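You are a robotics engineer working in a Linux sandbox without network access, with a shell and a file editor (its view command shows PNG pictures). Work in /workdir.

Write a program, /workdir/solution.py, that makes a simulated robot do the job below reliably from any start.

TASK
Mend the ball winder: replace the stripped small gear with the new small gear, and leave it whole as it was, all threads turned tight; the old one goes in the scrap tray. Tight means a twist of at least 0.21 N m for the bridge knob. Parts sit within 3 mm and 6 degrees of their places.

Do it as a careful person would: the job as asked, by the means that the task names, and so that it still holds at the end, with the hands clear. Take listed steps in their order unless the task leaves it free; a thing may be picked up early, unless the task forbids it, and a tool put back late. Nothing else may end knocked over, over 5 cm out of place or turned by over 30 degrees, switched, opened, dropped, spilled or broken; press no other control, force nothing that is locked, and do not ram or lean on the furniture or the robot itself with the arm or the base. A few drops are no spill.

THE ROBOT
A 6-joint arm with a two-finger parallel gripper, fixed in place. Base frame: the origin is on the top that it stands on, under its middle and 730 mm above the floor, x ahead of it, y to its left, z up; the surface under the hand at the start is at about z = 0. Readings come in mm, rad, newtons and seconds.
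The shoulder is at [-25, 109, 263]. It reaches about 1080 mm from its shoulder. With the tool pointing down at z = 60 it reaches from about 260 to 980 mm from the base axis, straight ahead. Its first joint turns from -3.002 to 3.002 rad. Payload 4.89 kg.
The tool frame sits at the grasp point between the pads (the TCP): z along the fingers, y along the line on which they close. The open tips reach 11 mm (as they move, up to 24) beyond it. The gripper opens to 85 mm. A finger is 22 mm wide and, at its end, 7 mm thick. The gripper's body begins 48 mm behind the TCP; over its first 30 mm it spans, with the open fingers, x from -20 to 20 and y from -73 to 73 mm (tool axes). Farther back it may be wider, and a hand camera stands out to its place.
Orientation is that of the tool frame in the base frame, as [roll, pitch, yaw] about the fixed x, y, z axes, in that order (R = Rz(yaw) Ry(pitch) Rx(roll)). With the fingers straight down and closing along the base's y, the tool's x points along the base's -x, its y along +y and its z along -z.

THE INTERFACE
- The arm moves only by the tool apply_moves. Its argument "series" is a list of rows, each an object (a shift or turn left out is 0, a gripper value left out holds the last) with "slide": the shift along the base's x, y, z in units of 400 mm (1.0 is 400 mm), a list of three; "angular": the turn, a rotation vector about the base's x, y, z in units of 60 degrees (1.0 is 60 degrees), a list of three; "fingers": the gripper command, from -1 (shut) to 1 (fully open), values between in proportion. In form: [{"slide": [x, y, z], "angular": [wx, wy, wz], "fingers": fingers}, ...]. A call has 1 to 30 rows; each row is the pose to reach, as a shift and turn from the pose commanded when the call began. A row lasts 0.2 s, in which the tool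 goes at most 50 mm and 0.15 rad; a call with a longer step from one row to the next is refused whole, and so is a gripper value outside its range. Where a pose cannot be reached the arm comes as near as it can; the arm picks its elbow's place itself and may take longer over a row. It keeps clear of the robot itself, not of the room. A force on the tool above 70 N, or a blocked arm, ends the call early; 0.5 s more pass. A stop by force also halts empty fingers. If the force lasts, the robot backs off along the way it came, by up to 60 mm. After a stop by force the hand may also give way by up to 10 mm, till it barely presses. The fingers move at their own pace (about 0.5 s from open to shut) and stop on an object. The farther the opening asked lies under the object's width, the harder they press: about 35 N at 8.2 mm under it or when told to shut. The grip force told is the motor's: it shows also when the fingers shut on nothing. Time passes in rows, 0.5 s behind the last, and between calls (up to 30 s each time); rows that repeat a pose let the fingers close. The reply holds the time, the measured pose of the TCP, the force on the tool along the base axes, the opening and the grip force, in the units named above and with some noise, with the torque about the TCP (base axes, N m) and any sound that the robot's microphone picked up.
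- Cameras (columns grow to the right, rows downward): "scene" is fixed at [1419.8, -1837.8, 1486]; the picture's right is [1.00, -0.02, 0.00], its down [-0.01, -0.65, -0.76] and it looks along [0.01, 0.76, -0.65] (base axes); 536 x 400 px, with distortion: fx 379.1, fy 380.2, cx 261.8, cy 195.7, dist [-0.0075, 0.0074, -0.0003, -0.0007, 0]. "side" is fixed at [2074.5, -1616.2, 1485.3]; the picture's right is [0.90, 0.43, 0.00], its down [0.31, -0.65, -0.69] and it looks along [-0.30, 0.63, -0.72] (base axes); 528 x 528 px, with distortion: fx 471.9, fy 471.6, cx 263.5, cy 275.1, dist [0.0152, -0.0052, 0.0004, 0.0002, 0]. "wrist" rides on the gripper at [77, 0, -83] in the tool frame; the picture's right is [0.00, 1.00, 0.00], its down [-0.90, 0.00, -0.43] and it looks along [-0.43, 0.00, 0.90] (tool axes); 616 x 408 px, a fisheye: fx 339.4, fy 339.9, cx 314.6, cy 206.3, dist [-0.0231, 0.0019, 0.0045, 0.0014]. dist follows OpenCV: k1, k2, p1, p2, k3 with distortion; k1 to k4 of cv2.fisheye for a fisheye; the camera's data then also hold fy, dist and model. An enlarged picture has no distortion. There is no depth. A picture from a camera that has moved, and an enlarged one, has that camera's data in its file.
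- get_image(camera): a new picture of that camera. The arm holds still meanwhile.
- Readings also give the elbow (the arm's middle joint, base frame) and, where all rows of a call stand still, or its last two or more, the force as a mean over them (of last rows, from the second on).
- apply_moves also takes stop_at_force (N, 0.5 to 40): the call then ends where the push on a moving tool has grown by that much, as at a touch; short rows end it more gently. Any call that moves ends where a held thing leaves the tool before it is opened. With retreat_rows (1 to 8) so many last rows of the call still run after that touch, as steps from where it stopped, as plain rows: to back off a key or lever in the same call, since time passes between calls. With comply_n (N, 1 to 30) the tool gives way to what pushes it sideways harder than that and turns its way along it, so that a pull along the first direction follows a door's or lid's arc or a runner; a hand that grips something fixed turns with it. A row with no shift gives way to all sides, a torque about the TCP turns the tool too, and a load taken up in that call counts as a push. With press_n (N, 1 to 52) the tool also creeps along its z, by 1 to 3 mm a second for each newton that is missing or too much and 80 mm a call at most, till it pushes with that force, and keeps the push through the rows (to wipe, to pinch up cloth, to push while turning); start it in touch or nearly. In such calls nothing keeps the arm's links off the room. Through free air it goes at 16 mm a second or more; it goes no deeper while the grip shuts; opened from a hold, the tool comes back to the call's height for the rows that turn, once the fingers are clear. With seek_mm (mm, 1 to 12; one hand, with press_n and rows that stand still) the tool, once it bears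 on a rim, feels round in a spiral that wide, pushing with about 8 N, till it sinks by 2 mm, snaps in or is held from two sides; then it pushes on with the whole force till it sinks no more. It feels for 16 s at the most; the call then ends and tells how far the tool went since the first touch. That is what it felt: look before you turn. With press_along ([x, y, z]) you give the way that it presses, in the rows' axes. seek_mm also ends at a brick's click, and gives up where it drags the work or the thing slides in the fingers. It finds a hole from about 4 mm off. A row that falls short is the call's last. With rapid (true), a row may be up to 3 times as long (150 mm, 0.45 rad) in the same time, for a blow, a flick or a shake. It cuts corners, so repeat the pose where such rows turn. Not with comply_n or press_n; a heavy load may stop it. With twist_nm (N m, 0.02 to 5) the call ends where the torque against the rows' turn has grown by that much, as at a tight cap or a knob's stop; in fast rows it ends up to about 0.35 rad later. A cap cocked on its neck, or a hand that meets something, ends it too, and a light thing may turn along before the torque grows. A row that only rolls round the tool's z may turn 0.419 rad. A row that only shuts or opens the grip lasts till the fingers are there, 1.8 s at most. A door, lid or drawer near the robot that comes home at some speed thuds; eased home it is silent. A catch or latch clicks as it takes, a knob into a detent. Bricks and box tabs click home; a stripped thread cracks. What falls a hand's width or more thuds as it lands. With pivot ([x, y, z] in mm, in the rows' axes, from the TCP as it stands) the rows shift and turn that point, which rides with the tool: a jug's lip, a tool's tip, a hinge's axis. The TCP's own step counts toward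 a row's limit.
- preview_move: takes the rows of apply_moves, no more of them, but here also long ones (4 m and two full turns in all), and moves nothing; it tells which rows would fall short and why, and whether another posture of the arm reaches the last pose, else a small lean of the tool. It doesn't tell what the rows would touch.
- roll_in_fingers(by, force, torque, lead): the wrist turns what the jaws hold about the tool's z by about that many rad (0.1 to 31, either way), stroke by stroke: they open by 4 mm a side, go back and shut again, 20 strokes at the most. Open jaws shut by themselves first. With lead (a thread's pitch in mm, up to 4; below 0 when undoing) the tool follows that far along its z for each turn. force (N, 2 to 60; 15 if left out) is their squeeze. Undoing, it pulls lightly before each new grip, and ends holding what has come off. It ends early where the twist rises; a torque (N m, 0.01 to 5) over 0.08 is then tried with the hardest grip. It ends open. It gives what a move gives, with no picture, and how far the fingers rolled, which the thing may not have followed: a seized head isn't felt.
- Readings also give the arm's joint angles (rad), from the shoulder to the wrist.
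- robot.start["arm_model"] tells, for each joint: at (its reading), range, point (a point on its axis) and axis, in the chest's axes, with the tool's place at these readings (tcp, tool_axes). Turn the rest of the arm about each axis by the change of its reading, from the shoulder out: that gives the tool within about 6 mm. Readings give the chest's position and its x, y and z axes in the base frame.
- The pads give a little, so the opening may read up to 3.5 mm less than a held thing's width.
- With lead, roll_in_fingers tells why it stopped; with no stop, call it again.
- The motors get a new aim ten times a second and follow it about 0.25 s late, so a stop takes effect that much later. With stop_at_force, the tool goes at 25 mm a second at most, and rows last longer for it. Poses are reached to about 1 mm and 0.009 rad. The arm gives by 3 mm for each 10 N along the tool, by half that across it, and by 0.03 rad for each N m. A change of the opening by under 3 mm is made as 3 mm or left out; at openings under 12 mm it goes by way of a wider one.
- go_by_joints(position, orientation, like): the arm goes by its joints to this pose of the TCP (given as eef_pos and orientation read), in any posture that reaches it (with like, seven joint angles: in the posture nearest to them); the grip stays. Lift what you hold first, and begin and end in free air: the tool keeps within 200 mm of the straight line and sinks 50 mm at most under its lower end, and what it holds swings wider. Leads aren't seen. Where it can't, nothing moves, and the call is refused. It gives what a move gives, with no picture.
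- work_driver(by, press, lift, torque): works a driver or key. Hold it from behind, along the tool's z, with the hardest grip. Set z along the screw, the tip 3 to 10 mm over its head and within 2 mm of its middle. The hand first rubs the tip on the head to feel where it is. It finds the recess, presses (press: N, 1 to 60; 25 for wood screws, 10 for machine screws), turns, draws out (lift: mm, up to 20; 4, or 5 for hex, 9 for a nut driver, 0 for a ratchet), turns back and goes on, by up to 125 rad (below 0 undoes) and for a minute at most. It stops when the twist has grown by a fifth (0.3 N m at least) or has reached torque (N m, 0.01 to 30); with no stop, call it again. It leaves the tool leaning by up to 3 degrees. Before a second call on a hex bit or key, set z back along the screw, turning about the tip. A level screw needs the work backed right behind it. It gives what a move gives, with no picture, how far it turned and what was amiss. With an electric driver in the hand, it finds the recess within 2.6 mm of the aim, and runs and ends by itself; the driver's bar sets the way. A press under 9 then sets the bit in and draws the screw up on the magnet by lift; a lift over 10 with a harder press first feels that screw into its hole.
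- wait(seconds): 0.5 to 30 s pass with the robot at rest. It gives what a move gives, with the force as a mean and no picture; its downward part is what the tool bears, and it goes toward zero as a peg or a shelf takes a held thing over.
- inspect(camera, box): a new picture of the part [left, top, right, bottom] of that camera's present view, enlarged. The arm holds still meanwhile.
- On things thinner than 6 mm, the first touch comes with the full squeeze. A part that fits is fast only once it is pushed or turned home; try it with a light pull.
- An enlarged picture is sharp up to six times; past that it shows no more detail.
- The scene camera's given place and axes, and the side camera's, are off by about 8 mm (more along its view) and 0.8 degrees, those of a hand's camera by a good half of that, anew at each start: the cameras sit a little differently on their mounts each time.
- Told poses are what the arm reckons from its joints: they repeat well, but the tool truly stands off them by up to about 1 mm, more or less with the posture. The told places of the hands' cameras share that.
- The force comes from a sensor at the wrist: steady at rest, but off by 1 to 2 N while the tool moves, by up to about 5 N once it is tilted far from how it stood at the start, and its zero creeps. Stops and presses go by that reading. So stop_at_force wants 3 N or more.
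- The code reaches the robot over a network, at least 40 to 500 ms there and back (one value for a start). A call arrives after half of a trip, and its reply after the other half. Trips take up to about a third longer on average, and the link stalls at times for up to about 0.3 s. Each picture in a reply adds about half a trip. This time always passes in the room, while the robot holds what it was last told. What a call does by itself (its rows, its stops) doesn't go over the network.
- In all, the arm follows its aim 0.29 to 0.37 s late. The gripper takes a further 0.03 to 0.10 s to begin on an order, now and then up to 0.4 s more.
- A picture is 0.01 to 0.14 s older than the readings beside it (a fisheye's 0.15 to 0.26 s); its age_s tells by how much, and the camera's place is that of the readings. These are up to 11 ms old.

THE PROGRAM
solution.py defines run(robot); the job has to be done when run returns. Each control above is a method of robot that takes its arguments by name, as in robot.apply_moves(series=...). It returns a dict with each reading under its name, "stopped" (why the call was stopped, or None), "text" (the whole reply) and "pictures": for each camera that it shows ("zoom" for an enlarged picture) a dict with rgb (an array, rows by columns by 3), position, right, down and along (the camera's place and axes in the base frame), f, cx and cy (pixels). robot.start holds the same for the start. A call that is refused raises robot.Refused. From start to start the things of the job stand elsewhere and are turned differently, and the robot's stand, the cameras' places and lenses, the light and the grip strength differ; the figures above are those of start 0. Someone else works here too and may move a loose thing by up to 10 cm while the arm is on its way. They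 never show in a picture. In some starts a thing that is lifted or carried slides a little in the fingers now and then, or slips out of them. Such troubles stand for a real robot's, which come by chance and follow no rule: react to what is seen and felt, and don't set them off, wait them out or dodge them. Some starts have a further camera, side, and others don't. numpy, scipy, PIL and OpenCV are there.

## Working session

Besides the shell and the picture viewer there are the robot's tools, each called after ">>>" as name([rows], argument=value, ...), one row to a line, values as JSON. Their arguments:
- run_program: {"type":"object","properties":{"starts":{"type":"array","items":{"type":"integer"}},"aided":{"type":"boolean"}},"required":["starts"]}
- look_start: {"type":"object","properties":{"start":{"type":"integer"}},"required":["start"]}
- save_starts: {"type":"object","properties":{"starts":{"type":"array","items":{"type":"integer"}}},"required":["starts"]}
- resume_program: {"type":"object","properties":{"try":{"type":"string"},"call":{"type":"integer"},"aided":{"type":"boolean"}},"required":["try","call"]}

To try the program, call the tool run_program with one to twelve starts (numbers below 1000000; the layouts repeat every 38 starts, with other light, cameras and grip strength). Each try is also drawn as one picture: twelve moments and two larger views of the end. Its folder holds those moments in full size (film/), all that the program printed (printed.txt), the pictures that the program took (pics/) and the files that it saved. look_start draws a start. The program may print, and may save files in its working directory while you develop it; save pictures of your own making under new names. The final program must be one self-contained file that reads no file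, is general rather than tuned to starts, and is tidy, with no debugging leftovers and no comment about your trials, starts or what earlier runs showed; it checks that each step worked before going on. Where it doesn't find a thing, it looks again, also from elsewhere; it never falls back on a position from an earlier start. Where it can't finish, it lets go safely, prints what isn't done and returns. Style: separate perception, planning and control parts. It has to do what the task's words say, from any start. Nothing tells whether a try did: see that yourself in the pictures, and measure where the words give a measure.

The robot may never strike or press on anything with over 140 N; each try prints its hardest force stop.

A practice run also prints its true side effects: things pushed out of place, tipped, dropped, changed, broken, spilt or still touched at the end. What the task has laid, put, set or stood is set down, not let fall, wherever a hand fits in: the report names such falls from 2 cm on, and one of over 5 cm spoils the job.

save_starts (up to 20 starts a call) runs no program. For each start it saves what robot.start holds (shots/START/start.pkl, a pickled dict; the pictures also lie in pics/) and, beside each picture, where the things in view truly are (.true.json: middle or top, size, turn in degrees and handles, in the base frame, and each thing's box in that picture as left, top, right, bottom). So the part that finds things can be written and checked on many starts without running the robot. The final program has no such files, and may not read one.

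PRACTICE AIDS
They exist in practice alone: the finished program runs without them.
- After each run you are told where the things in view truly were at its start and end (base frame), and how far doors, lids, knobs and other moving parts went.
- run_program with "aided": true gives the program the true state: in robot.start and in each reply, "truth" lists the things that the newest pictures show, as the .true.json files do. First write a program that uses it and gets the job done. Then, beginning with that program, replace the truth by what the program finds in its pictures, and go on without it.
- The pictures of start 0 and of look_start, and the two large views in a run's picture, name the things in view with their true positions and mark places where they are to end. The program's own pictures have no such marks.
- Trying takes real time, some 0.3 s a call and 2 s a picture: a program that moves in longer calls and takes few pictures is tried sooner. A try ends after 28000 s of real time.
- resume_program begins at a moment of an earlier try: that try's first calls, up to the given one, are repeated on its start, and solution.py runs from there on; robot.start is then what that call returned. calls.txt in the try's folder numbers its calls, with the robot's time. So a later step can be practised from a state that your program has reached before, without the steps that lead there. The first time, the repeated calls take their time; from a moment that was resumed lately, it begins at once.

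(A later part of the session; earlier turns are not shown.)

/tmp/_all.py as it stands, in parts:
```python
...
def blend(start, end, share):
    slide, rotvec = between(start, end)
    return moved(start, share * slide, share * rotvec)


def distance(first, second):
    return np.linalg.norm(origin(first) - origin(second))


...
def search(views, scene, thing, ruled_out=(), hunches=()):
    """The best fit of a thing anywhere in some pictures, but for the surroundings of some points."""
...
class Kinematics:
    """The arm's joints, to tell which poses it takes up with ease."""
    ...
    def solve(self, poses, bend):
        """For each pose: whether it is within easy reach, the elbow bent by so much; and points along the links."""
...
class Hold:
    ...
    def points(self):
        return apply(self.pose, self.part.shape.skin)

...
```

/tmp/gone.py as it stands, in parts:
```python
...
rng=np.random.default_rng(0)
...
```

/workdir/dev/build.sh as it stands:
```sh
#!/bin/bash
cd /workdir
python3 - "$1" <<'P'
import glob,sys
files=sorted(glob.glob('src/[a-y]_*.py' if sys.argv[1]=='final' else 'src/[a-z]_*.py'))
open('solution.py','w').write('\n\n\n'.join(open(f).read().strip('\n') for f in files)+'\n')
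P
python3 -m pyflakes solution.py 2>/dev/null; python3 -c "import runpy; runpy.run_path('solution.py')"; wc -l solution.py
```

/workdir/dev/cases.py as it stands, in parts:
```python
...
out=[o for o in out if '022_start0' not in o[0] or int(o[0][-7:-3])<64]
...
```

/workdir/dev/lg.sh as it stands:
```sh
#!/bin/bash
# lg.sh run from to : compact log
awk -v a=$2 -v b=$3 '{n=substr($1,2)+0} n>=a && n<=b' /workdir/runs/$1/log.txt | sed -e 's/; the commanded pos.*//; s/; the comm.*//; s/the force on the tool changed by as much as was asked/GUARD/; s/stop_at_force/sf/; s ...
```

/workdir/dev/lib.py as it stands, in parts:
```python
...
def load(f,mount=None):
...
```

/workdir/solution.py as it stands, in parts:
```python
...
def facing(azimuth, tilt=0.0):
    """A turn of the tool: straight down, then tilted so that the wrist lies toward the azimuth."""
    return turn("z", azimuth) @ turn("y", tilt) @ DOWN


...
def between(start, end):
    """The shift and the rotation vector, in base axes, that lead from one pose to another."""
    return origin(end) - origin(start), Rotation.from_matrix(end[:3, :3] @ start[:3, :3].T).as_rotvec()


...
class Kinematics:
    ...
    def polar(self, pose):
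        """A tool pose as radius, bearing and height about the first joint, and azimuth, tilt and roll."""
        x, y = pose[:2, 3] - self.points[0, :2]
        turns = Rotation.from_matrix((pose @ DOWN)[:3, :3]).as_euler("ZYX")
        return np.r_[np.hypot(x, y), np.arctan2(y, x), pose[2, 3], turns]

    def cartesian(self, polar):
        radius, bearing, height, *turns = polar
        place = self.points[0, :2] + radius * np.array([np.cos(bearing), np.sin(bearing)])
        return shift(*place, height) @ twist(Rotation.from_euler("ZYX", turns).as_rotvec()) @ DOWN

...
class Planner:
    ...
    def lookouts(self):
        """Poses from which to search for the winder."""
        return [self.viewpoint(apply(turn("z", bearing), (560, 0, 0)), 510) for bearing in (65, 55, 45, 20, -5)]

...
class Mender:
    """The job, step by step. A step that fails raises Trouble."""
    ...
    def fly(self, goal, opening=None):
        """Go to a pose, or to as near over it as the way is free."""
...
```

```bash
cd /workdir && dev/lg.sh 050_start5018 384 410 230; echo; sed -n '400,410p' runs/050_start5018/calls.txt | cut -c1-900; ls runs/050_start5018 | grep -v '^v_'
```

```text
[384 777s] TAKE left bridge knob 
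[384 777s] grasp left bridge knob [338.8 195.4 29.4] [-29.9 60. ] w 28.137317591528422 rest lean 0 PINCH
[385 782s] 17 p [384.4 169.9 124.6] o [-29 60] f [ 0.1 -2.2 -2. ] tz -0.09 w 42.0 0.2 
[386 786s] 16 {'sf': 6.0} p [384.3 169.4 59.4] o [-30 60] f [ 0.6 -1.7 -0.7] tz -0.14 w 42.0 0.1 
[387 786s] sight v_0387 left bridge knob 0.87 moved [-0.2 -0.3 -0. ] at [324.9 203. 22. ] lean 90.3 (no truth)
[388 787s] 3 p [383.3 169.4 59.6] o [-30 60] f [ 1.2 -1.9 -1.2] tz -0.08 w 42.0 0.0 
[389 791s] 14 {'sf': 6.0} p [339.2 194.5 29.7] o [-30 60] f [ 2.8 -2.8 3.9] tz -0.07 w 42.0 0.8 
[391 791s] sight v_0391 left bridge knob 0.87 moved [0.9 0.2 0.5] at [325.8 203.2 22.6] lean 90.0 (no truth)
[392 792s] 3 {'sf': 6.0} p [339.1 195.5 29.7] o [-30 60] f [ 1.2 -1.8 0.3] tz -0.06 w 42.0 0.0 
[393 794s] 3 p [339.5 195. 30.5] o [-30 60] f [ 2.5 -1.8 3.3] tz -0.12 w 26.0 37.4 
[394 796s] 5 {'sf': 12} p [338.6 195. 44. ] o [-30 60] f [ 0.5 -1.6 -1.8] tz -0.14 w 26.0 36.9 
[396 796s] inhand v_0396 left bridge knob 0.88 slid [-0.5 0.6 0.1 0.3 -0. -0. ] at [325.8 203.1 36.4] lean 90.0 (no truth)
[396 796s] PARK left bridge knob
[396 796s] spot left bridge knob [392. 260. 11.3] lean 0 hand [ 25. -30.]
[397 830s] 20 p [385.5 256.3 134.8] o [ 25 -30] f [ 0.3 -0.5 0.3] tz 0.09 w 25.5 36.4 
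[398 835s] 19 {'sf': 6.0} p [385.3 257.1 53.2] o [ 25 -30] f [ 1.2 -0.3 -0.3] tz 0.05 w 25.5 36.9 
[400 835s] inhand v_0400 left bridge knob 0.93 slid [-0.3 -0.1 0.2 -0. -0. -0. ] at [392.3 260.8 38.1] lean 0.3 (no truth)
[401 837s] 5 {'sf': 6.0} p [385.2 256.1 40.8] o [ 25 -30] f [ 0.9 -0.3 -0.7] tz 0.06 w 25.5 37.0 
[402 839s] 15 {'sf': 4} p [385. 256.1 35.2] o [ 25 -30] f [ 0.9 -0.7 -0.2] tz 0.09 w 25.5 36.5 stopped in row 6: GUARD
[403 840s] 3 p [385.1 256.1 35.3] o [ 25 -30] f [ 1. -0.6 -0.3] tz 0.08 w 42.0 0.1 
[404 842s] 8 p [358.1 243.3 86.4] o [ 25 -30] f [ 0.8 -0.2 -0.4] tz 0.05 w 42.0 0.0 
[405 842s] sight v_0405 left bridge knob 0.89 moved [ 0.3 -1.2 -0. ] at [392.4 258.8 18. ] lean 0.0 (no truth)
[405 842s] TAKE gear bridge 
[405 842s] grasp gear bridge [214.7 554.8 79.6] [-90. 0.] w 44 rest lean 0 usual
[406 844s] 18 p [358.1 243.3 87.4] o [ 25 -30] f [ 0.6 -0.2 -0.4] tz 0.03 w 58.0 0.0 REACH
[406 844s] TROUBLE the arm fell short <- move/take/reach_for/travel/fly/follow/run
[406 844s] RECOVER gear bridge 
[406 844s] FIND gear bridge 
[407 845s] 11 p [358.1 243.3 87.3] o [ 25 -30] f [ 0.8 -0.2 -0.3] tz 0.03 w 84.8 0.1 REACH
[407 845s] TROUBLE the arm fell short <- find/sightings/<genexpr>/tour/fly/follow/run
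[408 846s] 11 p [358.1 243.3 87.4] o [ 25 -30] f [ 0.9 -0.1 -0.2] tz 0.04 w 84.8 0.0 REACH
[408 846s] TROUBLE the arm fell short <- find/sightings/<genexpr>/tour/fly/follow/run
[409 846s] 15 p [358.1 243.3 87.3] o [ 25 -30] f [ 0.7 -0.4 -0.1] tz 0.05 w 84.8 0.0 REACH
[409 846s] TROUBLE the arm fell short <- find/sightings/<genexpr>/tour/fly/follow/run
[410 847s] 11 p [358.1 243.3 87.3] o [ 25 -30] f [ 0.7 -0.4 -0.5] tz 0.05 w 84.8 0.0 REACH
[410 847s] TROUBLE the arm fell short <- find/sightings/<genexpr>/tour/fly/follow/run

400 830.5 s apply_moves
401 835.0 s apply_moves
402 835.0 s get_image
403 835.2 s inspect
404 837.0 s apply_moves
405 838.7 s apply_moves
406 840.2 s apply_moves
407 842.5 s apply_moves
408 842.5 s get_image
409 843.6 s apply_moves
410 844.6 s apply_moves
calls.txt
film
film.png
log.txt
printed.txt
solution.py
```

```bash
cd /workdir && dev/build.sh final && cat >> solution.py <<'P'


def run(robot):
    np.set_printoptions(precision=2, suppress=True, linewidth=200)
    o = robot.wait(seconds=0.5)
    print(o['text'][:900])
    for name, sl in dict(up=(0,0,20), x=(20,0,0), mx=(-20,0,0), y=(0,20,0), my=(0,-20,0), upx=(20,0,20), upy=(0,20,20), down=(0,0,-10)).items():
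        r = robot.preview_move(series=[{'slide': [v/400 for v in sl]}])
        print(name, r['text'][:350])
    for name, an in dict(z=(0,0,.13), mz=(0,0,-.13), y=(-.05,.12,0), my=(.05,-.12,0)).items():
        r = robot.preview_move(series=[{'angular': list(an)}])
        print(name, r['text'][:350])
    r = robot.apply_moves(series=[{'slide': [0,0,10/400]}]*2)
    print(r['text'][:1200])
P
cat runs/050_start5018/printed.txt | head -5; python3 - <<'P'
import pickle
s=pickle.load(open('/workdir/shots/2/start.pkl','rb')); print(s['arm_model'])
P
```

```text
1935 solution.py
right bridge knob: it slipped from the fingers
left bridge knob: it slipped from the fingers
left bridge knob: it slipped from the fingers
left bridge knob: it slipped from the fingers
gear bridge: the arm fell short
{'at': [1.75702, -0.2248, 0.0, 1.96611, 1.74131, 1.57097, 1.75755], 'range': [[-2.96706, 2.96706], [-1.65806, 1.95477], [0.0, 0.0], [0.03491, 2.86234], [-1.15192, 4.76475], [-2.96706, 2.96706], [-3.05433, 3.05433]], 'point': [[60.0, 0.0, 0.0], [-75.6, -25.6, 0.0], [-75.6, -25.6, 0.0], [70.7, -94.4, 414.3], [-0.9, 285.2, 347.8], [-125.7, 261.7, 347.8], [-144.2, 360.0, 247.8]], 'axis': [[0.0, 0.0, 1.0], [-0.9827, -0.1852, 0.0], [0.0, 0.0, 0.0], [-0.9827, -0.1852, 0.0], [0.9827, 0.1852, 0.0], [0.1852, -0.9827, 0.0], [0.0001, 0.0, -1.0]], 'slides': [False, False, False, False, False, False, False], 'tcp': [-144.2, 360.0, 105.7], 'tool_axes': [[-1.0, 0.0004, -0.0001], [0.0004, 1.0, 0.0], [0.0001, 0.0, -1.0]]}
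```

>>> resume_program(try="050_start5018", call=408)

```text
start 5018: the program ran to its end; ended at 845 s after 14 calls; force stops 0; side effects: none; picture: runs/051_start5018/film.png
truly, at the start (base frame, mm): wooden gear middle [215.0, 575.0, 58.0], turned 90.0 degrees; new small gear middle [384.0, 296.0, 27.0], turned -14.0 degrees; gear bridge middle [215.0, 536.0, 61.0], turned 90.0 degrees; platter middle [215.0, 480.0, 75.0], turned 90.0 degrees; winding cone middle [215.0, 480.0, 122.0], turned 90.0 degrees; bridge knob middle [215.0, 412.0, 75.0], turned 90.0 degrees; bridge knob middle [215.0, 660.0, 75.0], turned 90.0 degrees; winder crank middle [238.0, 575.0, 95.0], turned 90.0 degrees; end cap middle [215.0, 480.0, 174.0], turned 90.0 degrees; winder scrap top [320.0, 820.0, 13.0], turned 90.0 degrees; ball winder base middle [215.0, 525.0, 93.0], turned 90.0 degrees; ball winder kit board middle [260.0, 530.0, 5.0], turned 90.0 degrees
truly, at the end (base frame, mm): wooden gear middle [215.0, 574.0, 58.0], turned 90.0 degrees; new small gear middle [340.0, 334.0, 27.0], turned -19.0 degrees; gear bridge middle [214.0, 535.0, 61.0], turned 90.0 degrees; platter middle [212.0, 284.0, 14.0], turned 90.0 degrees; winding cone middle [200.0, 751.0, 51.0], turned 90.0 degrees; bridge knob middle [393.0, 259.0, 18.0], turned -88.0 degrees; bridge knob middle [297.0, 248.0, 18.0], turned 82.0 degrees; winder crank middle [165.0, 824.0, 33.0], turned 90.0 degrees; end cap middle [332.0, 704.0, 17.0], turned 90.0 degrees; stripped small gear middle [214.0, 479.0, 52.0], turned 90.0 degrees; winder scrap top [320.0, 820.0, 13.0], turned 90.0 degrees; ball winder kit board middle [260.0, 530.0, 5.0], turned 90.0 degrees; ball winder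 base middle [214.0, 524.0, 93.0], turned 90.0 degrees
clock: 843.6
eef_pos: [358.1, 243.2, 86.5]
orientation: [-3.142, 0.516, -2.707]
ft_force: [1.2, -0.4, 0.0]
mean force: [0.97, -0.28, -0.24]
torque: [0.05, 0.15, 0.06]
width: 42.0
gripper_force: 0.1
joint angles: [0.276, 0.501, 0.0, 2.784, 3.796, 1.492, -0.138]
elbow: [254.0, 61.8, 636.1]
chest position: [0.1, 0.1, 263.1]
chest axes: [[1.0, 0.0, 0.0], [0.0, 1.0, 0.0], [0.0, 0.0, 1.0]]
up would fall short: row 1 (row 1: the arm would meet the robot's body; short by 20.0 mm and 0.0 rad; no clear posture reaches the last pose from here; it does with the tool turned by [-0.209, -0.105, -0.122] rad about the base axes)
x every row is in reach
mx would fall short: row 1 (row 1: the arm would meet the robot's body; short by 20.0 mm and 0.0 rad; no clear posture reaches the last pose from here; it does with the tool turned by [-0.209, -0.105, -0.122] rad about the base axes)
y every row is in reach
my would fall short: row 1 (row 1: the arm would meet the robot's body; short by 20.0 mm and 0.0 rad; no clear posture reaches the last pose from here; it does with the tool turned by [-0.209, -0.105, -0.122] rad about the base axes)
upx every row is in reach
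upy every row is in reach
down every row is in reach
z would fall short: row 1 (row 1: the arm would meet the robot's body; short by 0.0 mm and 0.14 rad; no clear posture reaches the last pose from here; it does with the tool turned by [-0.192, -0.122, -0.122] rad about the base axes)
mz every row is in reach
y every row is in reach
my would fall short: row 1 (row 1: the arm would meet the robot's body; short by 0.0 mm and 0.14 rad; no clear posture reaches the last pose from here; it does with the tool turned by [-0.192, -0.087, -0.157] rad about the base axes)
clock: 845.3
eef_pos: [358.1, 243.2, 86.5]
orientation: [-3.142, 0.516, -2.707]
ft_force: [1.1, -0.6, 0.0]
torque: [0.08, 0.15, 0.07]
width: 42.0
gripper_force: 0.1
joint angles: [0.276, 0.501, 0.0, 2.784, 3.796, 1.492, -0.138]
elbow: [254.0, 61.8, 636.1]
out of reach, approached as far as the arm can: row 1 (row 1: the arm would meet the robot's body; short by 10.0 mm and 0.0 rad)
joints allow a turn about the tool's z of: [0.0, -2.793]
chest position: [0.1, 0.1, 263.1]
chest axes: [[1.0, 0.0, 0.0], [0.0, 1.0, 0.0], [0.0, 0.0, 1.0]]
```

```bash
cd /workdir && dev/build.sh final && cat >> solution.py <<'P'


def run(robot):
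    import pickle
    m = Mender(robot); K = m.planner.arm
    m.fly(next(p for p in m.planner.lookouts() if p is not None))
    here = m.arm.pose; rng = np.random.default_rng(1); out = []
    for i in range(260):
        b = rng.uniform(10, 75); z = rng.uniform(20, 330); az = rng.uniform(-135, 135); tilt = rng.uniform(-45, 65)
        P = lambda r: K.cartesian([r, np.radians(b), z, *K.polar(facing(az, tilt))[3:]])
        poses = [P(560), P(60)]
        rows = [{'slide': (s / 400).tolist(), 'angular': (r / np.radians(60)).tolist()} for s, r in (between(here, p) for p in poses)]
        try: t = robot.preview_move(series=rows)['text']
        except robot.Refused as e: t = 'refused ' + str(e)
        out.append((poses, t))
    pickle.dump((out, {k: v for k, v in robot.start.items()}), open('bound.pk', 'wb'))
P
```

```text
1935 solution.py
```

>>> run_program(starts=[2,0])

```text
start 2: the program ran to its end; ended at 62 s after 261 calls; force stops 0; side effects: none; picture: runs/052_start2/film.png
truly, at the start (base frame, mm): wooden gear middle [215.0, 575.0, 58.0], turned 90.0 degrees; new small gear middle [384.0, 296.0, 27.0], turned -14.0 degrees; gear bridge middle [215.0, 536.0, 61.0], turned 90.0 degrees; platter middle [215.0, 480.0, 75.0], turned 90.0 degrees; winding cone middle [215.0, 480.0, 122.0], turned 90.0 degrees; bridge knob middle [215.0, 412.0, 75.0], turned 90.0 degrees; winder crank middle [238.0, 575.0, 95.0], turned 90.0 degrees; end cap middle [215.0, 480.0, 174.0], turned 90.0 degrees; stripped small gear middle [215.0, 480.0, 52.0], turned 90.0 degrees; ball winder leaflet middle [-43.0, 530.0, 213.0], turned 90.0 degrees
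truly, at the end (base frame, mm): wooden gear middle [215.0, 575.0, 58.0], turned 90.0 degrees; new small gear middle [384.0, 296.0, 27.0], turned -14.0 degrees; gear bridge middle [215.0, 536.0, 61.0], turned 90.0 degrees; platter middle [215.0, 480.0, 75.0], turned 90.0 degrees; winding cone middle [215.0, 480.0, 122.0], turned 90.0 degrees; bridge knob middle [215.0, 412.0, 75.0], turned 90.0 degrees; bridge knob middle [215.0, 660.0, 75.0], turned 90.0 degrees; winder crank middle [238.0, 575.0, 95.0], turned 90.0 degrees; end cap middle [215.0, 480.0, 174.0], turned 90.0 degrees; stripped small gear middle [215.0, 480.0, 52.0], turned 90.0 degrees; winder scrap top [320.0, 820.0, 13.0], turned 90.0 degrees; ball winder base middle [215.0, 525.0, 93.0], turned 90.0 degrees; ball winder kit board middle [260.0, 530.0, 5.0], turned 90.0 degrees

start 0: the program ran to its end; ended at 15 s after 261 calls; force stops 0; side effects: none; picture: runs/052_start0/film.png
truly, at the start (base frame, mm): wooden gear middle [265.0, 525.0, 58.0], turned 90.0 degrees; new small gear middle [453.0, 254.0, 27.0], turned -142.0 degrees; gear bridge middle [265.0, 486.0, 61.0], turned 90.0 degrees; platter middle [265.0, 430.0, 75.0], turned 90.0 degrees; winding cone middle [265.0, 430.0, 122.0], turned 90.0 degrees; bridge knob middle [265.0, 362.0, 75.0], turned 90.0 degrees; bridge knob middle [265.0, 610.0, 75.0], turned 90.0 degrees; winder crank middle [288.0, 525.0, 95.0], turned 90.0 degrees; end cap middle [265.0, 430.0, 174.0], turned 90.0 degrees; stripped small gear middle [265.0, 430.0, 52.0], turned 90.0 degrees; winder scrap top [370.0, 770.0, 13.0], turned 90.0 degrees; ball winder base middle [265.0, 475.0, 93.0], turned 90.0 degrees; ball winder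 kit board middle [310.0, 480.0, 5.0], turned 90.0 degrees; ball winder leaflet middle [7.0, 480.0, 213.0], turned 90.0 degrees
truly, at the end (base frame, mm): wooden gear middle [265.0, 525.0, 58.0], turned 90.0 degrees; new small gear middle [453.0, 254.0, 27.0], turned -142.0 degrees; gear bridge middle [265.0, 486.0, 61.0], turned 90.0 degrees; platter middle [265.0, 430.0, 75.0], turned 90.0 degrees; winding cone middle [265.0, 430.0, 122.0], turned 90.0 degrees; bridge knob middle [265.0, 362.0, 75.0], turned 90.0 degrees; bridge knob middle [265.0, 610.0, 75.0], turned 90.0 degrees; winder crank middle [288.0, 525.0, 95.0], turned 90.0 degrees; end cap middle [265.0, 430.0, 174.0], turned 90.0 degrees; stripped small gear middle [265.0, 430.0, 52.0], turned 90.0 degrees; winder scrap top [370.0, 770.0, 13.0], turned 90.0 degrees; ball winder base middle [265.0, 475.0, 93.0], turned 90.0 degrees; ball winder kit board middle [310.0, 480.0, 5.0], turned 90.0 degrees; ball winder leaflet middle [7.0, 480.0, 213.0], turned 90.0 degrees
```

```bash
cd /workdir && cat dev/lib.py dev/show.py; dev/lg.sh 050_start5016 440 470 200 | grep -v '^\[[0-9]* [0-9]*s\] sight' | head -50
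```

```text
import glob,pickle,sys,time
_src=''.join(open(f).read() for f in sorted(glob.glob('/workdir/src/[a-y]_*.py')))
import os; _p='/tmp/_all.py'; open(_p+str(os.getpid()),'w').write(_src); os.replace(_p+str(os.getpid()),_p)
exec(compile(_src,'/tmp/_all.py','exec'))
np.set_printoptions(precision=2,suppress=True,linewidth=200)
THINGS={t.name:t for t in (WINDER,TRAY,*COVERING,OLD_GEAR,NEW_GEAR)}
def load(f,mount=None):
    d=pickle.load(open(f,'rb'))
    if f.endswith('.pkl'):
        T=shift(*d['eef']); T[:3,:3]=d['R']; v=View(d,T,d['width'],np.eye(4) if mount is None else mount)
    else:
        c=d['told']; P=dict(rgb=cv2.imdecode(d['jpg'],1),position=c[:3,3],right=c[:3,0],down=c[:3,1],along=c[:3,2],f=d['focal'][0],fy=d['focal'][1],cx=d['centre'][0],cy=d['centre'][1],dist=d['fisheye'],model='fisheye' if d['fisheye'] else None)
        v=View(P,d['tool'],d['opening'],d['mount'] if mount is None else mount)
        sc=v.scene=Scene(); sc.poses={THINGS[n]:p for n,p in d['poses'].items()}; sc.fixtures=[(BACKDROP,p) for p in d['fixtures']]
        v.part=THINGS.get(d['part']); v.held=d['held']
        if WINDER in sc.poses: paint(sc.mat,cells(apply(sc.fixtures[0][1] if sc.fixtures else sc.poses[WINDER],[(x,y,0) for x in (-390,490) for y in (-210,120)])),1)
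    v.truth=d.get('truth'); v.name=f; v.extra=d; return v
def six(T): return np.r_[T[:3,3],np.degrees(Rotation.from_matrix(T[:3,:3]).as_rotvec())]
def overlay(v,items,k=2,others=()):
    im=cv2.resize(v.rgb,None,fx=k,fy=k,interpolation=cv2.INTER_CUBIC)
    for i,(s,p) in enumerate(items):
        if all(pc.slack>=ROUGH for pc in s.pieces) and not s.marks: continue
        pts,*_=edge_points(v,s,p,[*items[:i],*items[i+1:],*others])
        for q in v.project(apply(p,pts)): cv2.circle(im,tuple(np.int32(((q+.5)*k-.5)*16)),12,(0,255,255),-1,cv2.LINE_AA,4)
    return im
def save(ims,cols=2,out='/tmp/m.png'):
    h=max(i.shape[0] for i in ims); w=max(i.shape[1] for i in ims); rows=(len(ims)+cols-1)//cols
    M=np.zeros((h*rows,w*cols,3),np.uint8)
    for n,i in enumerate(ims): M[n//cols*h:n//cols*h+i.shape[0],n%cols*w:n%cols*w+i.shape[1]]=i
    cv2.imwrite(out,M[:,:,::-1])
def true(v,name): return [t for t in v.truth or [] if t['name']==name]
def label(im,t):
    im=np.ascontiguousarray(im); cv2.putText(im,t,(3,14),0,.5,(255,255,0),1); return im
# usage: show.py rundir n1 n2 ... ; shows the saved views with the believed poses
exec(open('/workdir/dev/lib.py').read())
ims=[]
for a in sys.argv[1:]:
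    if not a.isdigit(): run=glob.glob(f'/workdir/runs/{a}')[0]; continue
    v=load(f'{run}/v_{int(a):04d}.pk'); items=v.scene.solids()+([(v.part.shape,v.tool@v.held)] if v.part else [])
    im=overlay(v,items,k=1) if v.fisheye else cv2.resize(overlay(v,items,k=1),(408,408),interpolation=cv2.INTER_AREA)
    ims.append(label(im,run.split('/')[-1]+' '+a))
save(ims,min(3,len(ims)))
[441 955s] 3 p [392.8 91.4 99. ] o [24 0] f [ 0.2 -0.2 0.1] tz 0.0 w 38.9 0.0 
[442 958s] 14 {'sf': 6.0} p [392.5 91.4 39.9] o [25 0] f [ 0.3 -0.1 -0.6] tz 0.0 w 38.9 0.0 
[445 961s] 3 {'sf': 6.0} p [392.5 91.3 39.9] o [24 0] f [ 0.3 0.3 -0.1] tz 0.0 w 38.9 0.1 
[446 962s] 3 p [392.5 91.3 39.9] o [24 0] f [0.1 0.3 0.1] tz 0.0 w 26.7 39.0 
[447 964s] 5 {'sf': 12} p [392.7 91.4 53.5] o [24 0] f [-0.1 0.5 -1.1] tz -0.01 w 26.7 38.9 
[449 964s] inhand v_0449 right bridge knob 0.93 slid [ 0.3 0.5 -0.3 -0.2 0.2 -0. ] at [392.4 92.1 32.5] lean 0.2 (no truth)
[449 964s] PUT_ON right bridge knob
[449 964s] INJECTED DROP right bridge knob 7 26
[450 970s] 26 p [427.8 254.9 138. ] o [69 0] f [ 0.5 -0.3 -0.5] tz 0.0 w 0.0 31.4 stopped: the held thing left the tool 
[450 970s] TROUBLE it slipped from the fingers <- put_on/line_up/travel/fly/follow/run/call
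[450 970s] RECOVER right bridge knob right bridge knob
[451 972s] 3 p [427.8 254.9 138. ] o [69 0] f [ 0.5 -0.3 -0.5] tz -0.01 w 40.0 0.0 
[452 974s] 8 p [427.8 254.7 198.1] o [69 0] f [ 0.2 -0.1 -0.7] tz -0.03 w 40.0 0.2 
[452 974s] FIND right bridge knob 
[453 978s] 13 p [525.9 253.7 205.7] o [ 0 25] f [-0.2 0. 0.4] tz 0.01 w 85.3 0.1 
[454 978s] SEARCH v_0454 1 right bridge knob 0.90 at [492.9 142.7 12.3] lean 134.5 (no truth)
[454 978s] EXAMINE right bridge knob at [492.9 142.7 12.3] lean 134.5 (no truth)
[455 983s] 13 p [502.8 168.7 137. ] o [69 0] f [ 0.1 -0.2 -0.7] tz 0.0 w 85.3 0.1 
[458 988s] 21 p [502.1 116.2 136.2] o [-70 0] f [ 0. 0.4 -0.4] tz 0.0 w 85.3 0.1 
[461 992s] 12 p [520.1 141.9 136.9] o [-1 0] f [ 0. -0.4 -0.1] tz -0.01 w 85.3 0.0 
[464 996s] 10 p [610.5 141.5 123.8] o [ 0 55] f [ 0.1 -1. 3.1] tz -0.09 w 85.3 0.1 
[466 996s] SEARCH v_0466 8 right bridge knob 0.89 at [491. 146.2 11.8] lean 39.9 (no truth)
[467 1005s] 10 p [422. 256.4 293.6] o [ 0 25] f [ 0. -0.2 0.3] tz -0.02 w 85.3 0.2 
[469 1009s] 13 p [425.6 677.5 292.8] o [-1 25] f [-0. -0.2 1. ] tz -0.05 w 85.3 0.1 
[470 1009s] TAKE right bridge knob 
[470 1009s] grasp right bridge knob [494.2 143. 28.8] [-44.4 10. ] w 28.103767650360588 rest lean 0 PINCH
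```

```bash
cd /workdir && cat > dev/bound.py <<'P'
exec(open('/workdir/dev/lib.py').read()); import re, collections
def ik(K,poses):
    seen=[]; old=K.forward
    K.forward=lambda a:(seen.append(a.copy()),old(a))[1]
    ok,links=K.solve(poses,0.1); K.forward=old
    return ok,seen[-1],links
rows=[]; why=collections.Counter()
for r in ('052_start2','052_start0'):
    out,st=pickle.load(open(f'/workdir/runs/{r}/bound.pk','rb')); K=Kinematics(st)
    for poses,t in out:
        m=re.search(r'\(row (\d): ([^;]*); short by ([\d.]+) mm and ([\d.]+)',t)
        why[(m.group(1),m.group(2)) if m else t[:50]]+=1
        if m and m.group(1)=='2':
            d=float(m.group(3)); a,b=poses; p=blend(b,a,d/distance(a,b)); ok,ang,links=ik(K,[p]); pol=K.polar(p)
            w=links[0,31]; 
            rows.append((r[-1],m.group(2)[:28],bool(ok[0]),*pol[[0,2]].round(),*np.degrees(pol[[1,3,4]]).round(),*ang[0].round(2),np.hypot(*(w-K.points[0])[:2]).round(),w[2].round()))
print(why); pickle.dump(rows,open('/tmp/rows.pk','wb'))
bad=[r for r in rows if r[2]]; print(len(rows),len(bad))
for r in sorted(bad,key=lambda r:r[10])[:70]: print(*r)
print(np.histogram([r[10] for r in bad],np.arange(1.5,2.9,0.1)))
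P
python3 dev/bound.py
```

```text
Counter({('2', "the arm would meet the robot's body"): 509, ('1', 'joint 6 at its end (1 is at the shoulder)'): 6, ('2', "the arm can't take that pose from this posture"): 3, ('2', 'joint 6 at its end (1 is at the shoulder)'): 2})
514 208
0 the arm would meet the robot True 237.0 233.0 41.0 -43.0 57.0 -0.38 -0.17 2.38 1.25 1.25 0.22 276.0 447.0
2 the arm would meet the robot True 235.0 233.0 41.0 -43.0 57.0 -0.38 -0.18 2.39 1.25 1.26 0.21 275.0 447.0
2 the arm would meet the robot True 230.0 218.0 11.0 -72.0 60.0 -0.92 -0.1 2.4 1.28 1.27 0.18 283.0 424.0
0 the arm would meet the robot True 165.0 106.0 38.0 41.0 59.0 0.32 0.3 2.4 1.7 1.9 -0.21 322.0 315.0
0 the arm would meet the robot True 230.0 218.0 11.0 -72.0 60.0 -0.92 -0.1 2.4 1.28 1.27 0.18 283.0 424.0
2 the arm would meet the robot True 163.0 106.0 38.0 41.0 59.0 0.32 0.3 2.41 1.71 1.91 -0.21 320.0 315.0
0 the arm would meet the robot True 203.0 107.0 59.0 -4.0 63.0 0.08 0.32 2.42 1.65 1.44 0.07 315.0 306.0
2 the arm would meet the robot True 201.0 107.0 59.0 -4.0 63.0 0.07 0.31 2.43 1.65 1.45 0.06 314.0 306.0
2 the arm would meet the robot True 199.0 193.0 57.0 -21.0 56.0 -0.13 -0.13 2.48 1.38 1.38 0.13 262.0 410.0
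0 the arm would meet the robot True 199.0 193.0 57.0 -21.0 56.0 -0.13 -0.13 2.48 1.38 1.38 0.13 262.0 410.0
2 the arm would meet the robot True 488.0 39.0 64.0 -110.0 61.0 0.53 1.23 2.49 4.67 0.97 2.75 229.0 76.0
2 the arm would meet the robot True 111.0 123.0 26.0 21.0 65.0 -0.02 0.24 2.49 1.64 1.93 -0.17 289.0 315.0
0 the arm would meet the robot True 488.0 39.0 64.0 -110.0 61.0 0.53 1.24 2.49 4.67 0.97 2.75 229.0 76.0
0 the arm would meet the robot True 111.0 123.0 26.0 21.0 65.0 -0.02 0.24 2.49 1.64 1.93 -0.17 289.0 315.0
2 the arm would meet the robot True 166.0 31.0 25.0 73.0 60.0 0.51 0.56 2.51 2.19 2.21 -0.45 286.0 231.0
2 the arm would meet the robot True 137.0 60.0 34.0 -12.0 64.0 -0.32 0.46 2.51 1.87 1.68 -0.05 287.0 258.0
0 the arm would meet the robot True 166.0 31.0 25.0 73.0 60.0 0.51 0.56 2.51 2.19 2.21 -0.45 286.0 231.0
0 the arm would meet the robot True 135.0 60.0 34.0 -12.0 64.0 -0.33 0.46 2.52 1.87 1.68 -0.05 286.0 257.0
0 the arm would meet the robot True 130.0 26.0 71.0 99.0 61.0 1.12 0.58 2.52 2.13 2.09 -0.32 282.0 227.0
2 the arm would meet the robot True 134.0 134.0 52.0 17.0 55.0 0.1 0.05 2.53 1.64 1.73 -0.11 264.0 355.0
2 the arm would meet the robot True 128.0 26.0 71.0 99.0 61.0 1.12 0.58 2.53 2.13 2.09 -0.32 280.0 227.0
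0 the arm would meet the robot True 135.0 134.0 52.0 17.0 55.0 0.11 0.05 2.53 1.64 1.72 -0.11 265.0 355.0
0 the arm would meet the robot True 216.0 85.0 72.0 -6.0 56.0 0.18 0.27 2.54 1.85 1.34 0.16 274.0 301.0
2 the arm would meet the robot True 199.0 98.0 50.0 -27.0 59.0 -0.25 0.24 2.55 1.77 1.38 0.12 271.0 307.0
2 the arm would meet the robot True 215.0 85.0 72.0 -6.0 56.0 0.18 0.27 2.55 1.85 1.34 0.16 274.0 301.0
2 the arm would meet the robot True 90.0 172.0 57.0 47.0 58.0 0.4 -0.09 2.55 1.48 1.93 -0.23 247.0 382.0
0 the arm would meet the robot True 201.0 98.0 50.0 -27.0 59.0 -0.25 0.25 2.55 1.77 1.37 0.12 272.0 307.0
0 the arm would meet the robot True 91.0 172.0 57.0 47.0 58.0 0.4 -0.09 2.55 1.48 1.92 -0.23 248.0 382.0
2 the arm would meet the robot True 210.0 44.0 43.0 117.0 60.0 0.98 0.56 2.57 2.44 2.43 -0.74 265.0 230.0
0 the arm would meet the robot True 172.0 144.0 62.0 -13.0 57.0 -0.11 -0.01 2.57 1.57 1.46 0.07 248.0 361.0
0 the arm would meet the robot True 210.0 44.0 43.0 117.0 60.0 0.98 0.57 2.57 2.45 2.43 -0.74 265.0 230.0
2 the arm would meet the robot True 171.0 144.0 62.0 -13.0 57.0 -0.11 -0.02 2.58 1.57 1.47 0.07 248.0 361.0
2 the arm would meet the robot True 101.0 167.0 11.0 24.0 53.0 -0.14 -0.16 2.58 1.58 2.01 -0.36 234.0 388.0
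0 the arm would meet the robot True 165.0 116.0 44.0 -28.0 59.0 -0.4 0.13 2.58 1.7 1.5 0.05 255.0 327.0
0 the arm would meet the robot True 102.0 167.0 11.0 24.0 53.0 -0.14 -0.15 2.58 1.59 2.0 -0.36 235.0 388.0
2 the arm would meet the robot True 164.0 116.0 44.0 -28.0 59.0 -0.41 0.13 2.59 1.69 1.5 0.04 255.0 327.0
2 the arm would meet the robot True 151.0 134.0 45.0 99.0 56.0 0.89 0.07 2.59 1.88 2.23 -0.56 251.0 341.0
2 the arm would meet the robot True 168.0 105.0 38.0 -42.0 64.0 -0.61 0.25 2.59 1.72 1.46 0.05 258.0 300.0
0 the arm would meet the robot True 151.0 134.0 45.0 99.0 56.0 0.89 0.07 2.59 1.88 2.23 -0.56 251.0 341.0
0 the arm would meet the robot True 169.0 105.0 38.0 -42.0 64.0 -0.61 0.25 2.59 1.73 1.46 0.06 259.0 300.0
2 the arm would meet the robot True 155.0 59.0 58.0 83.0 46.0 0.82 0.29 2.6 2.18 2.01 -0.46 256.0 291.0
0 the arm would meet the robot True 155.0 59.0 58.0 83.0 46.0 0.82 0.29 2.6 2.18 2.01 -0.46 256.0 291.0
2 the arm would meet the robot True 477.0 98.0 61.0 -115.0 61.0 0.47 1.05 2.61 4.62 1.0 2.78 219.0 134.0
2 the arm would meet the robot True 165.0 84.0 42.0 -18.0 51.0 -0.28 0.17 2.61 1.89 1.55 0.02 250.0 315.0
0 the arm would meet the robot True 477.0 98.0 61.0 -115.0 61.0 0.47 1.06 2.61 4.62 1.0 2.78 219.0 134.0
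0 the arm would meet the robot True 165.0 84.0 42.0 -18.0 51.0 -0.28 0.18 2.61 1.9 1.55 0.02 250.0 314.0
2 the arm would meet the robot True 171.0 95.0 75.0 -66.0 -37.0 1.15 0.02 2.68 2.23 2.04 2.41 222.0 334.0
2 the arm would meet the robot True 434.0 38.0 34.0 38.0 -40.0 0.05 0.93 2.68 4.21 1.2 -0.49 211.0 167.0
2 the arm would meet the robot True 354.0 25.0 34.0 -17.0 -40.0 0.53 0.96 2.68 4.15 2.06 0.69 210.0 162.0
0 the arm would meet the robot True 171.0 95.0 75.0 -66.0 -37.0 1.15 0.02 2.68 2.24 2.04 2.41 222.0 334.0
0 the arm would meet the robot True 434.0 38.0 34.0 38.0 -40.0 0.05 0.93 2.68 4.22 1.19 -0.49 211.0 167.0
0 the arm would meet the robot True 354.0 25.0 34.0 -17.0 -40.0 0.53 0.96 2.68 4.16 2.06 0.69 210.0 162.0
2 the arm would meet the robot True 130.0 36.0 64.0 88.0 44.0 0.88 0.36 2.7 2.4 2.01 -0.51 225.0 270.0
2 the arm would meet the robot True 237.0 61.0 57.0 -47.0 59.0 -0.33 0.37 2.7 2.09 1.16 0.26 227.0 268.0
0 the arm would meet the robot True 130.0 36.0 64.0 88.0 44.0 0.88 0.36 2.7 2.4 2.01 -0.51 225.0 270.0
0 the arm would meet the robot True 237.0 61.0 57.0 -47.0 59.0 -0.33 0.37 2.7 2.1 1.16 0.27 227.0 268.0
2 the arm would meet the robot True 250.0 142.0 57.0 -57.0 61.0 -0.43 -0.07 2.71 1.65 1.08 0.3 208.0 343.0
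2 the arm would meet the robot True 296.0 68.0 15.0 128.0 55.0 0.47 0.89 2.71 3.88 2.51 -1.9 205.0 179.0
2 the arm would meet the robot True 188.0 37.0 42.0 92.0 37.0 0.64 0.36 2.71 2.66 2.08 -0.85 223.0 270.0
0 the arm would meet the robot True 249.0 142.0 57.0 -57.0 61.0 -0.44 -0.07 2.71 1.65 1.09 0.3 208.0 343.0
0 the arm would meet the robot True 296.0 68.0 15.0 128.0 55.0 0.47 0.9 2.71 3.88 2.51 -1.9 205.0 179.0
0 the arm would meet the robot True 188.0 37.0 42.0 92.0 37.0 0.64 0.36 2.71 2.66 2.08 -0.85 223.0 270.0
0 the arm would meet the robot True 232.0 70.0 59.0 -37.0 48.0 -0.18 0.18 2.71 2.11 1.22 0.33 219.0 302.0
2 the arm would meet the robot True 446.0 89.0 66.0 -90.0 56.0 0.34 0.89 2.72 4.07 0.68 2.13 202.0 181.0
2 the arm would meet the robot True 172.0 85.0 36.0 -20.0 34.0 -0.32 -0.08 2.72 2.05 1.55 0.03 204.0 342.0
2 the arm would meet the robot True 230.0 70.0 59.0 -37.0 48.0 -0.19 0.17 2.72 2.1 1.23 0.32 218.0 302.0
0 the arm would meet the robot True 447.0 89.0 66.0 -90.0 56.0 0.34 0.89 2.72 4.07 0.68 2.13 203.0 181.0
0 the arm would meet the robot True 172.0 85.0 36.0 -20.0 34.0 -0.32 -0.07 2.72 2.05 1.55 0.03 204.0 342.0
2 the arm would meet the robot True 133.0 42.0 48.0 33.0 38.0 0.2 0.22 2.74 2.34 1.8 -0.3 211.0 292.0
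2 the arm would meet the robot True 235.0 128.0 30.0 -84.0 61.0 -0.96 -0.03 2.74 1.71 1.14 0.26 202.0 331.0
(array([  0,   0,   0,   0,   0,   0,   0,   0,   5,   9,  28,  14, 152]), array([1.5, 1.6, 1.7, 1.8, 1.9, 2. , 2.1, 2.2, 2.3, 2.4, 2.5, 2.6, 2.7, 2.8]))
```

```bash
cd /workdir && dev/lg.sh 050_start5016 494 700 200 | grep -E 'SEARCH|EXAMINE|FIND|TROUBLE|INJ|spot' | head -60
```

```text
[494 1058s] TROUBLE it has to be set down and taken anew <- <module>/run/run/move/put_on/line_up/aim
[494 1058s] spot right bridge knob [392. 644. 9.] lean 0 hand [24.5 30. ]
[494 1058s] INJECTED DROP right bridge knob 10 25
[495 1065s] TROUBLE it slipped from the fingers <- recover/park/travel/fly/follow/run/call
[497 1069s] FIND right bridge knob 
[499 1073s] SEARCH v_0499 1 right bridge knob 0.00 at [408. 739.5 27.3] lean 0.0 (no truth)
[499 1073s] SEARCH v_0499 1 right bridge knob 0.23 at [502.2 384.5 15.6] lean 134.5 (no truth)
[499 1073s] SEARCH v_0499 1 right bridge knob 0.75 at [327.5 726.5 21.3] lean 36.2 (no truth)
[499 1073s] EXAMINE right bridge knob at [327.5 726.5 21.3] lean 36.2 (no truth)
[511 1093s] SEARCH v_0511 8 right bridge knob 0.17 at [328.8 729.5 27.1] lean 5.6 (no truth)
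[515 1107s] SEARCH v_0515 2 right bridge knob 0.67 at [315.2 768.2 37.1] lean 100.2 (no truth)
[515 1107s] EXAMINE right bridge knob at [315.2 768.2 37.1] lean 100.2 (no truth)
[527 1127s] SEARCH v_0527 8 right bridge knob 0.00 at [425.2 788.6 25.9] lean 127.5 (no truth)
[527 1127s] SEARCH v_0527 6 right bridge knob 0.50 at [424.9 789. 23.9] lean 119.6 (no truth)
[527 1127s] EXAMINE right bridge knob at [424.9 789. 23.9] lean 119.6 (no truth)
[536 1150s] SEARCH v_0536 6 right bridge knob 0.33 at [425.7 790.7 23.3] lean 101.0 (no truth)
[536 1150s] SEARCH v_0536 9 right bridge knob 0.45 at [374.8 785.8 17.8] lean 162.5 (no truth)
[536 1150s] EXAMINE right bridge knob at [374.8 785.8 17.8] lean 162.5 (no truth)
[548 1183s] SEARCH v_0548 8 right bridge knob 0.24 at [425.5 775.2 23.8] lean 106.4 (no truth)
[554 1203s] SEARCH v_0554 3 right bridge knob 0.46 at [370.8 729.3 31. ] lean 119.2 (no truth)
[554 1203s] EXAMINE right bridge knob at [370.8 729.3 31. ] lean 119.2 (no truth)
[566 1224s] SEARCH v_0566 8 right bridge knob 0.35 at [331.8 727.2 31.4] lean 97.7 (no truth)
[566 1224s] SEARCH v_0566 7 right bridge knob 0.31 at [283.3 414.1 52.6] lean 118.1 (no truth)
[566 1224s] EXAMINE right bridge knob at [283.3 414.1 52.6] lean 118.1 (no truth)
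[578 1259s] SEARCH v_0578 8 right bridge knob 0.06 at [269.9 379.1 78.2] lean 0.0 (no truth)
[578 1259s] SEARCH v_0578 11 right bridge knob 0.37 at [275.7 362.4 73.6] lean 84.0 (no truth)
[578 1259s] EXAMINE right bridge knob at [275.7 362.4 73.6] lean 84.0 (no truth)
[590 1295s] SEARCH v_0590 8 right bridge knob 0.48 at [275.9 359.3 68.4] lean 81.9 (no truth)
[594 1306s] SEARCH v_0594 2 right bridge knob 0.83 at [248.1 429.1 40.6] lean 0.0 (no truth)
[594 1306s] EXAMINE right bridge knob at [248.1 429.1 40.6] lean 0.0 (no truth)
[606 1325s] SEARCH v_0606 8 right bridge knob 0.28 at [248.2 429.2 40.7] lean 0.0 (no truth)
[606 1325s] SEARCH v_0606 6 right bridge knob 0.13 at [503.7 656.7 16. ] lean 63.5 (no truth)
[606 1325s] SEARCH v_0606 6 right bridge knob 0.41 at [124.4 36.2 15.5] lean 107.2 (no truth)
[606 1325s] EXAMINE right bridge knob at [124.4 36.2 15.5] lean 107.2 (no truth)
[606 1325s] TROUBLE the arm finds no way there <- find/sightings/examine/tour/fly/route
[609 1347s] SEARCH v_0609 2 right bridge knob 0.00 at [265.5 608.8 85.3] lean 0.0 (no truth)
[609 1347s] TROUBLE the right bridge knob was not found <- <module>/run/run/move/recover/find
[609 1347s] FIND right bridge knob 
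[613 1354s] SEARCH v_0613 2 right bridge knob 0.20 at [332. 726.4 34.5] lean 96.8 (no truth)
[613 1354s] SEARCH v_0613 2 right bridge knob 0.10 at [257.6 436.6 169.4] lean 127.4 (no truth)
[613 1354s] SEARCH v_0613 2 right bridge knob 0.04 at [265.7 608.9 80.9] lean 0.0 (no truth)
[619 1370s] SEARCH v_0619 3 right bridge knob 0.46 at [374.6 729.3 42.2] lean 175.8 (no truth)
[619 1370s] EXAMINE right bridge knob at [374.6 729.3 42.2] lean 175.8 (no truth)
[631 1392s] SEARCH v_0631 8 right bridge knob 0.30 at [424.5 764.3 24.2] lean 111.8 (no truth)
[631 1392s] SEARCH v_0631 7 right bridge knob 0.47 at [417.5 766.3 26.3] lean 78.5 (no truth)
[631 1392s] EXAMINE right bridge knob at [417.5 766.3 26.3] lean 78.5 (no truth)
[643 1428s] SEARCH v_0643 8 right bridge knob 0.52 at [417.2 766.6 26.1] lean 81.3 (no truth)
[643 1428s] SEARCH v_0643 11 right bridge knob 0.53 at [321.7 764.3 23.4] lean 78.8 (no truth)
[643 1428s] EXAMINE right bridge knob at [321.7 764.3 23.4] lean 78.8 (no truth)
[655 1463s] SEARCH v_0655 8 right bridge knob 0.08 at [331. 730.6 41.2] lean 0.0 (no truth)
[659 1478s] SEARCH v_0659 2 right bridge knob 0.80 at [410.2 726.8 49.7] lean 64.1 (no truth)
[659 1478s] EXAMINE right bridge knob at [410.2 726.8 49.7] lean 64.1 (no truth)
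[671 1497s] SEARCH v_0671 8 right bridge knob 0.40 at [411.5 729.2 46.1] lean 71.3 (no truth)
[671 1497s] SEARCH v_0671 6 right bridge knob 0.78 at [123.9 66.6 14.9] lean 105.7 (no truth)
[671 1497s] EXAMINE right bridge knob at [123.9 66.6 14.9] lean 105.7 (no truth)
[677 1518s] SEARCH v_0677 4 right bridge knob 0.14 at [129.4 66.4 14.7] lean 69.7 (no truth)
[677 1518s] SEARCH v_0677 8 right bridge knob 0.70 at [275.4 376.6 79.2] lean 85.4 (no truth)
[677 1518s] EXAMINE right bridge knob at [275.4 376.6 79.2] lean 85.4 (no truth)
[689 1548s] SEARCH v_0689 8 right bridge knob 0.25 at [275.1 374.9 76.6] lean 82.4 (no truth)
[696 1569s] SEARCH v_0696 1 right bridge knob 0.74 at [424.1 765.2 23.5] lean 125.1 (no truth)
```

```bash
cd /workdir && python3 dev/show.py 050_start5016 499 513 515 696 550 552; dev/lg.sh 050_start5018 280 322 170 | grep -v 'sight' | head -40
```

```text
[280 545s] 9 p [215.1 412.3 105.3] o [25 0] f [ 1.1 -0.4 0.3] tz 0.0 w 37.5 0.0 
[281 547s] 3 p [215.2 411.7 105.3] o [25 0] f [ 1.7 -2. 0.9] tz -0.01 w 27.7 36.7 
[282 549s] 9 p [214.7 412.4 109.2] o [155 0] f [-0.4 -1.5 -0.7] tz -0.01 w 27.7 37.1 
[283 551s] 5 {'sf': 12} p [215.1 412.5 123.2] o [155 0] f [ 1.2 -0.7 -1.6] tz 0.0 w 27.7 37.0 
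[285 551s] inhand v_0285 left bridge knob 0.87 slid [ 0.8 0.2 1.5 -0.1 0.3 0. ] at [216. 411.3 101. ] lean 0.2 (no truth)
[285 551s] PARK left bridge knob
[285 551s] spot left bridge knob [368. 212. 9.] lean 0 hand [25. 0.]
[285 551s] INJECTED DROP left bridge knob 17 22
[286 559s] 22 p [369.3 211.9 139.3] o [25 0] f [ 1.5 -0.2 -0.1] tz 0.01 w 0.0 29.8 stopped: the held thing left the tool 
[286 559s] TROUBLE it slipped from the fingers <- move/park/travel/fly/follow/run/call
[286 559s] RECOVER left bridge knob left bridge knob
[287 561s] 3 p [369.3 211.9 139.3] o [25 0] f [ 1.5 -0.2 -0.1] tz 0.0 w 40.0 0.1 
[288 563s] 8 p [369.1 211.8 199.4] o [25 0] f [ 1.3 -0.9 -0.8] tz -0.01 w 40.0 0.0 
[288 563s] FIND left bridge knob 
[289 566s] 8 p [466.9 211.3 206. ] o [ 0 25] f [ 0.5 -1.1 -0.1] tz -0.06 w 85.1 0.0 
[290 566s] SEARCH v_0290 1 left bridge knob 0.98 at [354. 247.3 18. ] lean 0.0 (no truth)
[290 566s] EXAMINE left bridge knob at [354. 247.3 18. ] lean 0.0 (no truth)
[291 570s] 13 p [363.5 272.6 143.2] o [70 0] f [ 1.3 -0.5 0.1] tz 0.0 w 85.1 0.1 
[294 575s] 21 p [362.5 221.6 143.1] o [-70 0] f [ 1.7 -0.8 -0.4] tz 0.0 w 85.1 0.2 
[297 579s] 12 p [381.4 247.7 142.8] o [0 0] f [ 1.4 -0.8 -0.2] tz 0.0 w 85.1 0.0 
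[300 582s] 10 p [471.2 246.4 124.3] o [ 1 55] f [ 0.3 -0.8 0.7] tz -0.04 w 85.1 0.1 
[302 582s] SEARCH v_0302 8 left bridge knob 0.88 at [354.8 247.8 17.9] lean 0.0 (no truth)
[303 590s] 8 p [374.5 308.7 293.4] o [ 0 25] f [ 0.8 -1.4 0. ] tz -0.1 w 85.1 0.0 
[305 593s] 13 p [373.8 729.1 294.4] o [ 0 25] f [ 0.8 -0.7 0.4] tz -0.09 w 85.1 0.0 
[306 593s] TAKE left bridge knob 
[306 593s] grasp left bridge knob [354.8 247.8 38.9] [40. 0.] w 26.5 rest lean 0 usual
[307 598s] 15 p [355.3 248.2 118.9] o [40 0] f [ 0.9 -1.7 -0.8] tz 0.01 w 40.3 0.1 
[308 600s] 7 {'sf': 6.0} p [355. 248.2 99.7] o [40 0] f [ 1.1 -0.6 0.7] tz 0.01 w 40.3 0.1 
[309 600s] GONE v_0309 new gear at [384.2 296.5 27.2] lean 0.0 (no truth)
[310 601s] 3 p [354.2 247.2 98.7] o [40 0] f [1.2 0.2 0. ] tz 0.02 w 40.3 0.0 
[311 605s] 14 {'sf': 6.0} p [354.9 247.6 38.7] o [40 0] f [ 0.9 -0.7 -0. ] tz 0.01 w 40.3 0.0 
[312 605s] GONE v_0312 new gear at [384.2 296.5 27.2] lean 0.0 (no truth)
[313 605s] SEARCH v_0313 2 left bridge knob 0.86 at [354. 247.5 19.2] lean 0.5 (no truth)
[314 609s] 3 {'sf': 6.0} p [354.9 247.6 39.5] o [40 0] f [ 0.9 -1. -0.3] tz 0.01 w 40.3 0.0 
[315 611s] 3 p [354.9 247.6 39.6] o [40 0] f [ 0.9 -1.1 -0.3] tz 0.01 w 27.7 37.3 
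[316 612s] 5 {'sf': 12} p [354.8 247.4 53.4] o [40 0] f [ 1.3 -0.1 -0.7] tz -0.02 w 27.7 36.7 
[318 612s] inhand v_0318 left bridge knob 0.85 slid [ 0.2 0.2 -0.1 -0.2 -0.1 0. ] at [354.2 247.7 32.5] lean 0.2 (no truth)
[318 612s] GONE v_0318 new gear at [384.2 296.5 27.2] lean 0.0 (no truth)
[318 612s] FIND new gear left bridge knob
[319 617s] 17 p [415.5 269.2 225.2] o [-40 10] f [ 1.7 -0.8 -0.3] tz 0.01 w 0.0 25.7 thud stopped in row 17: the held thing left the tool
```

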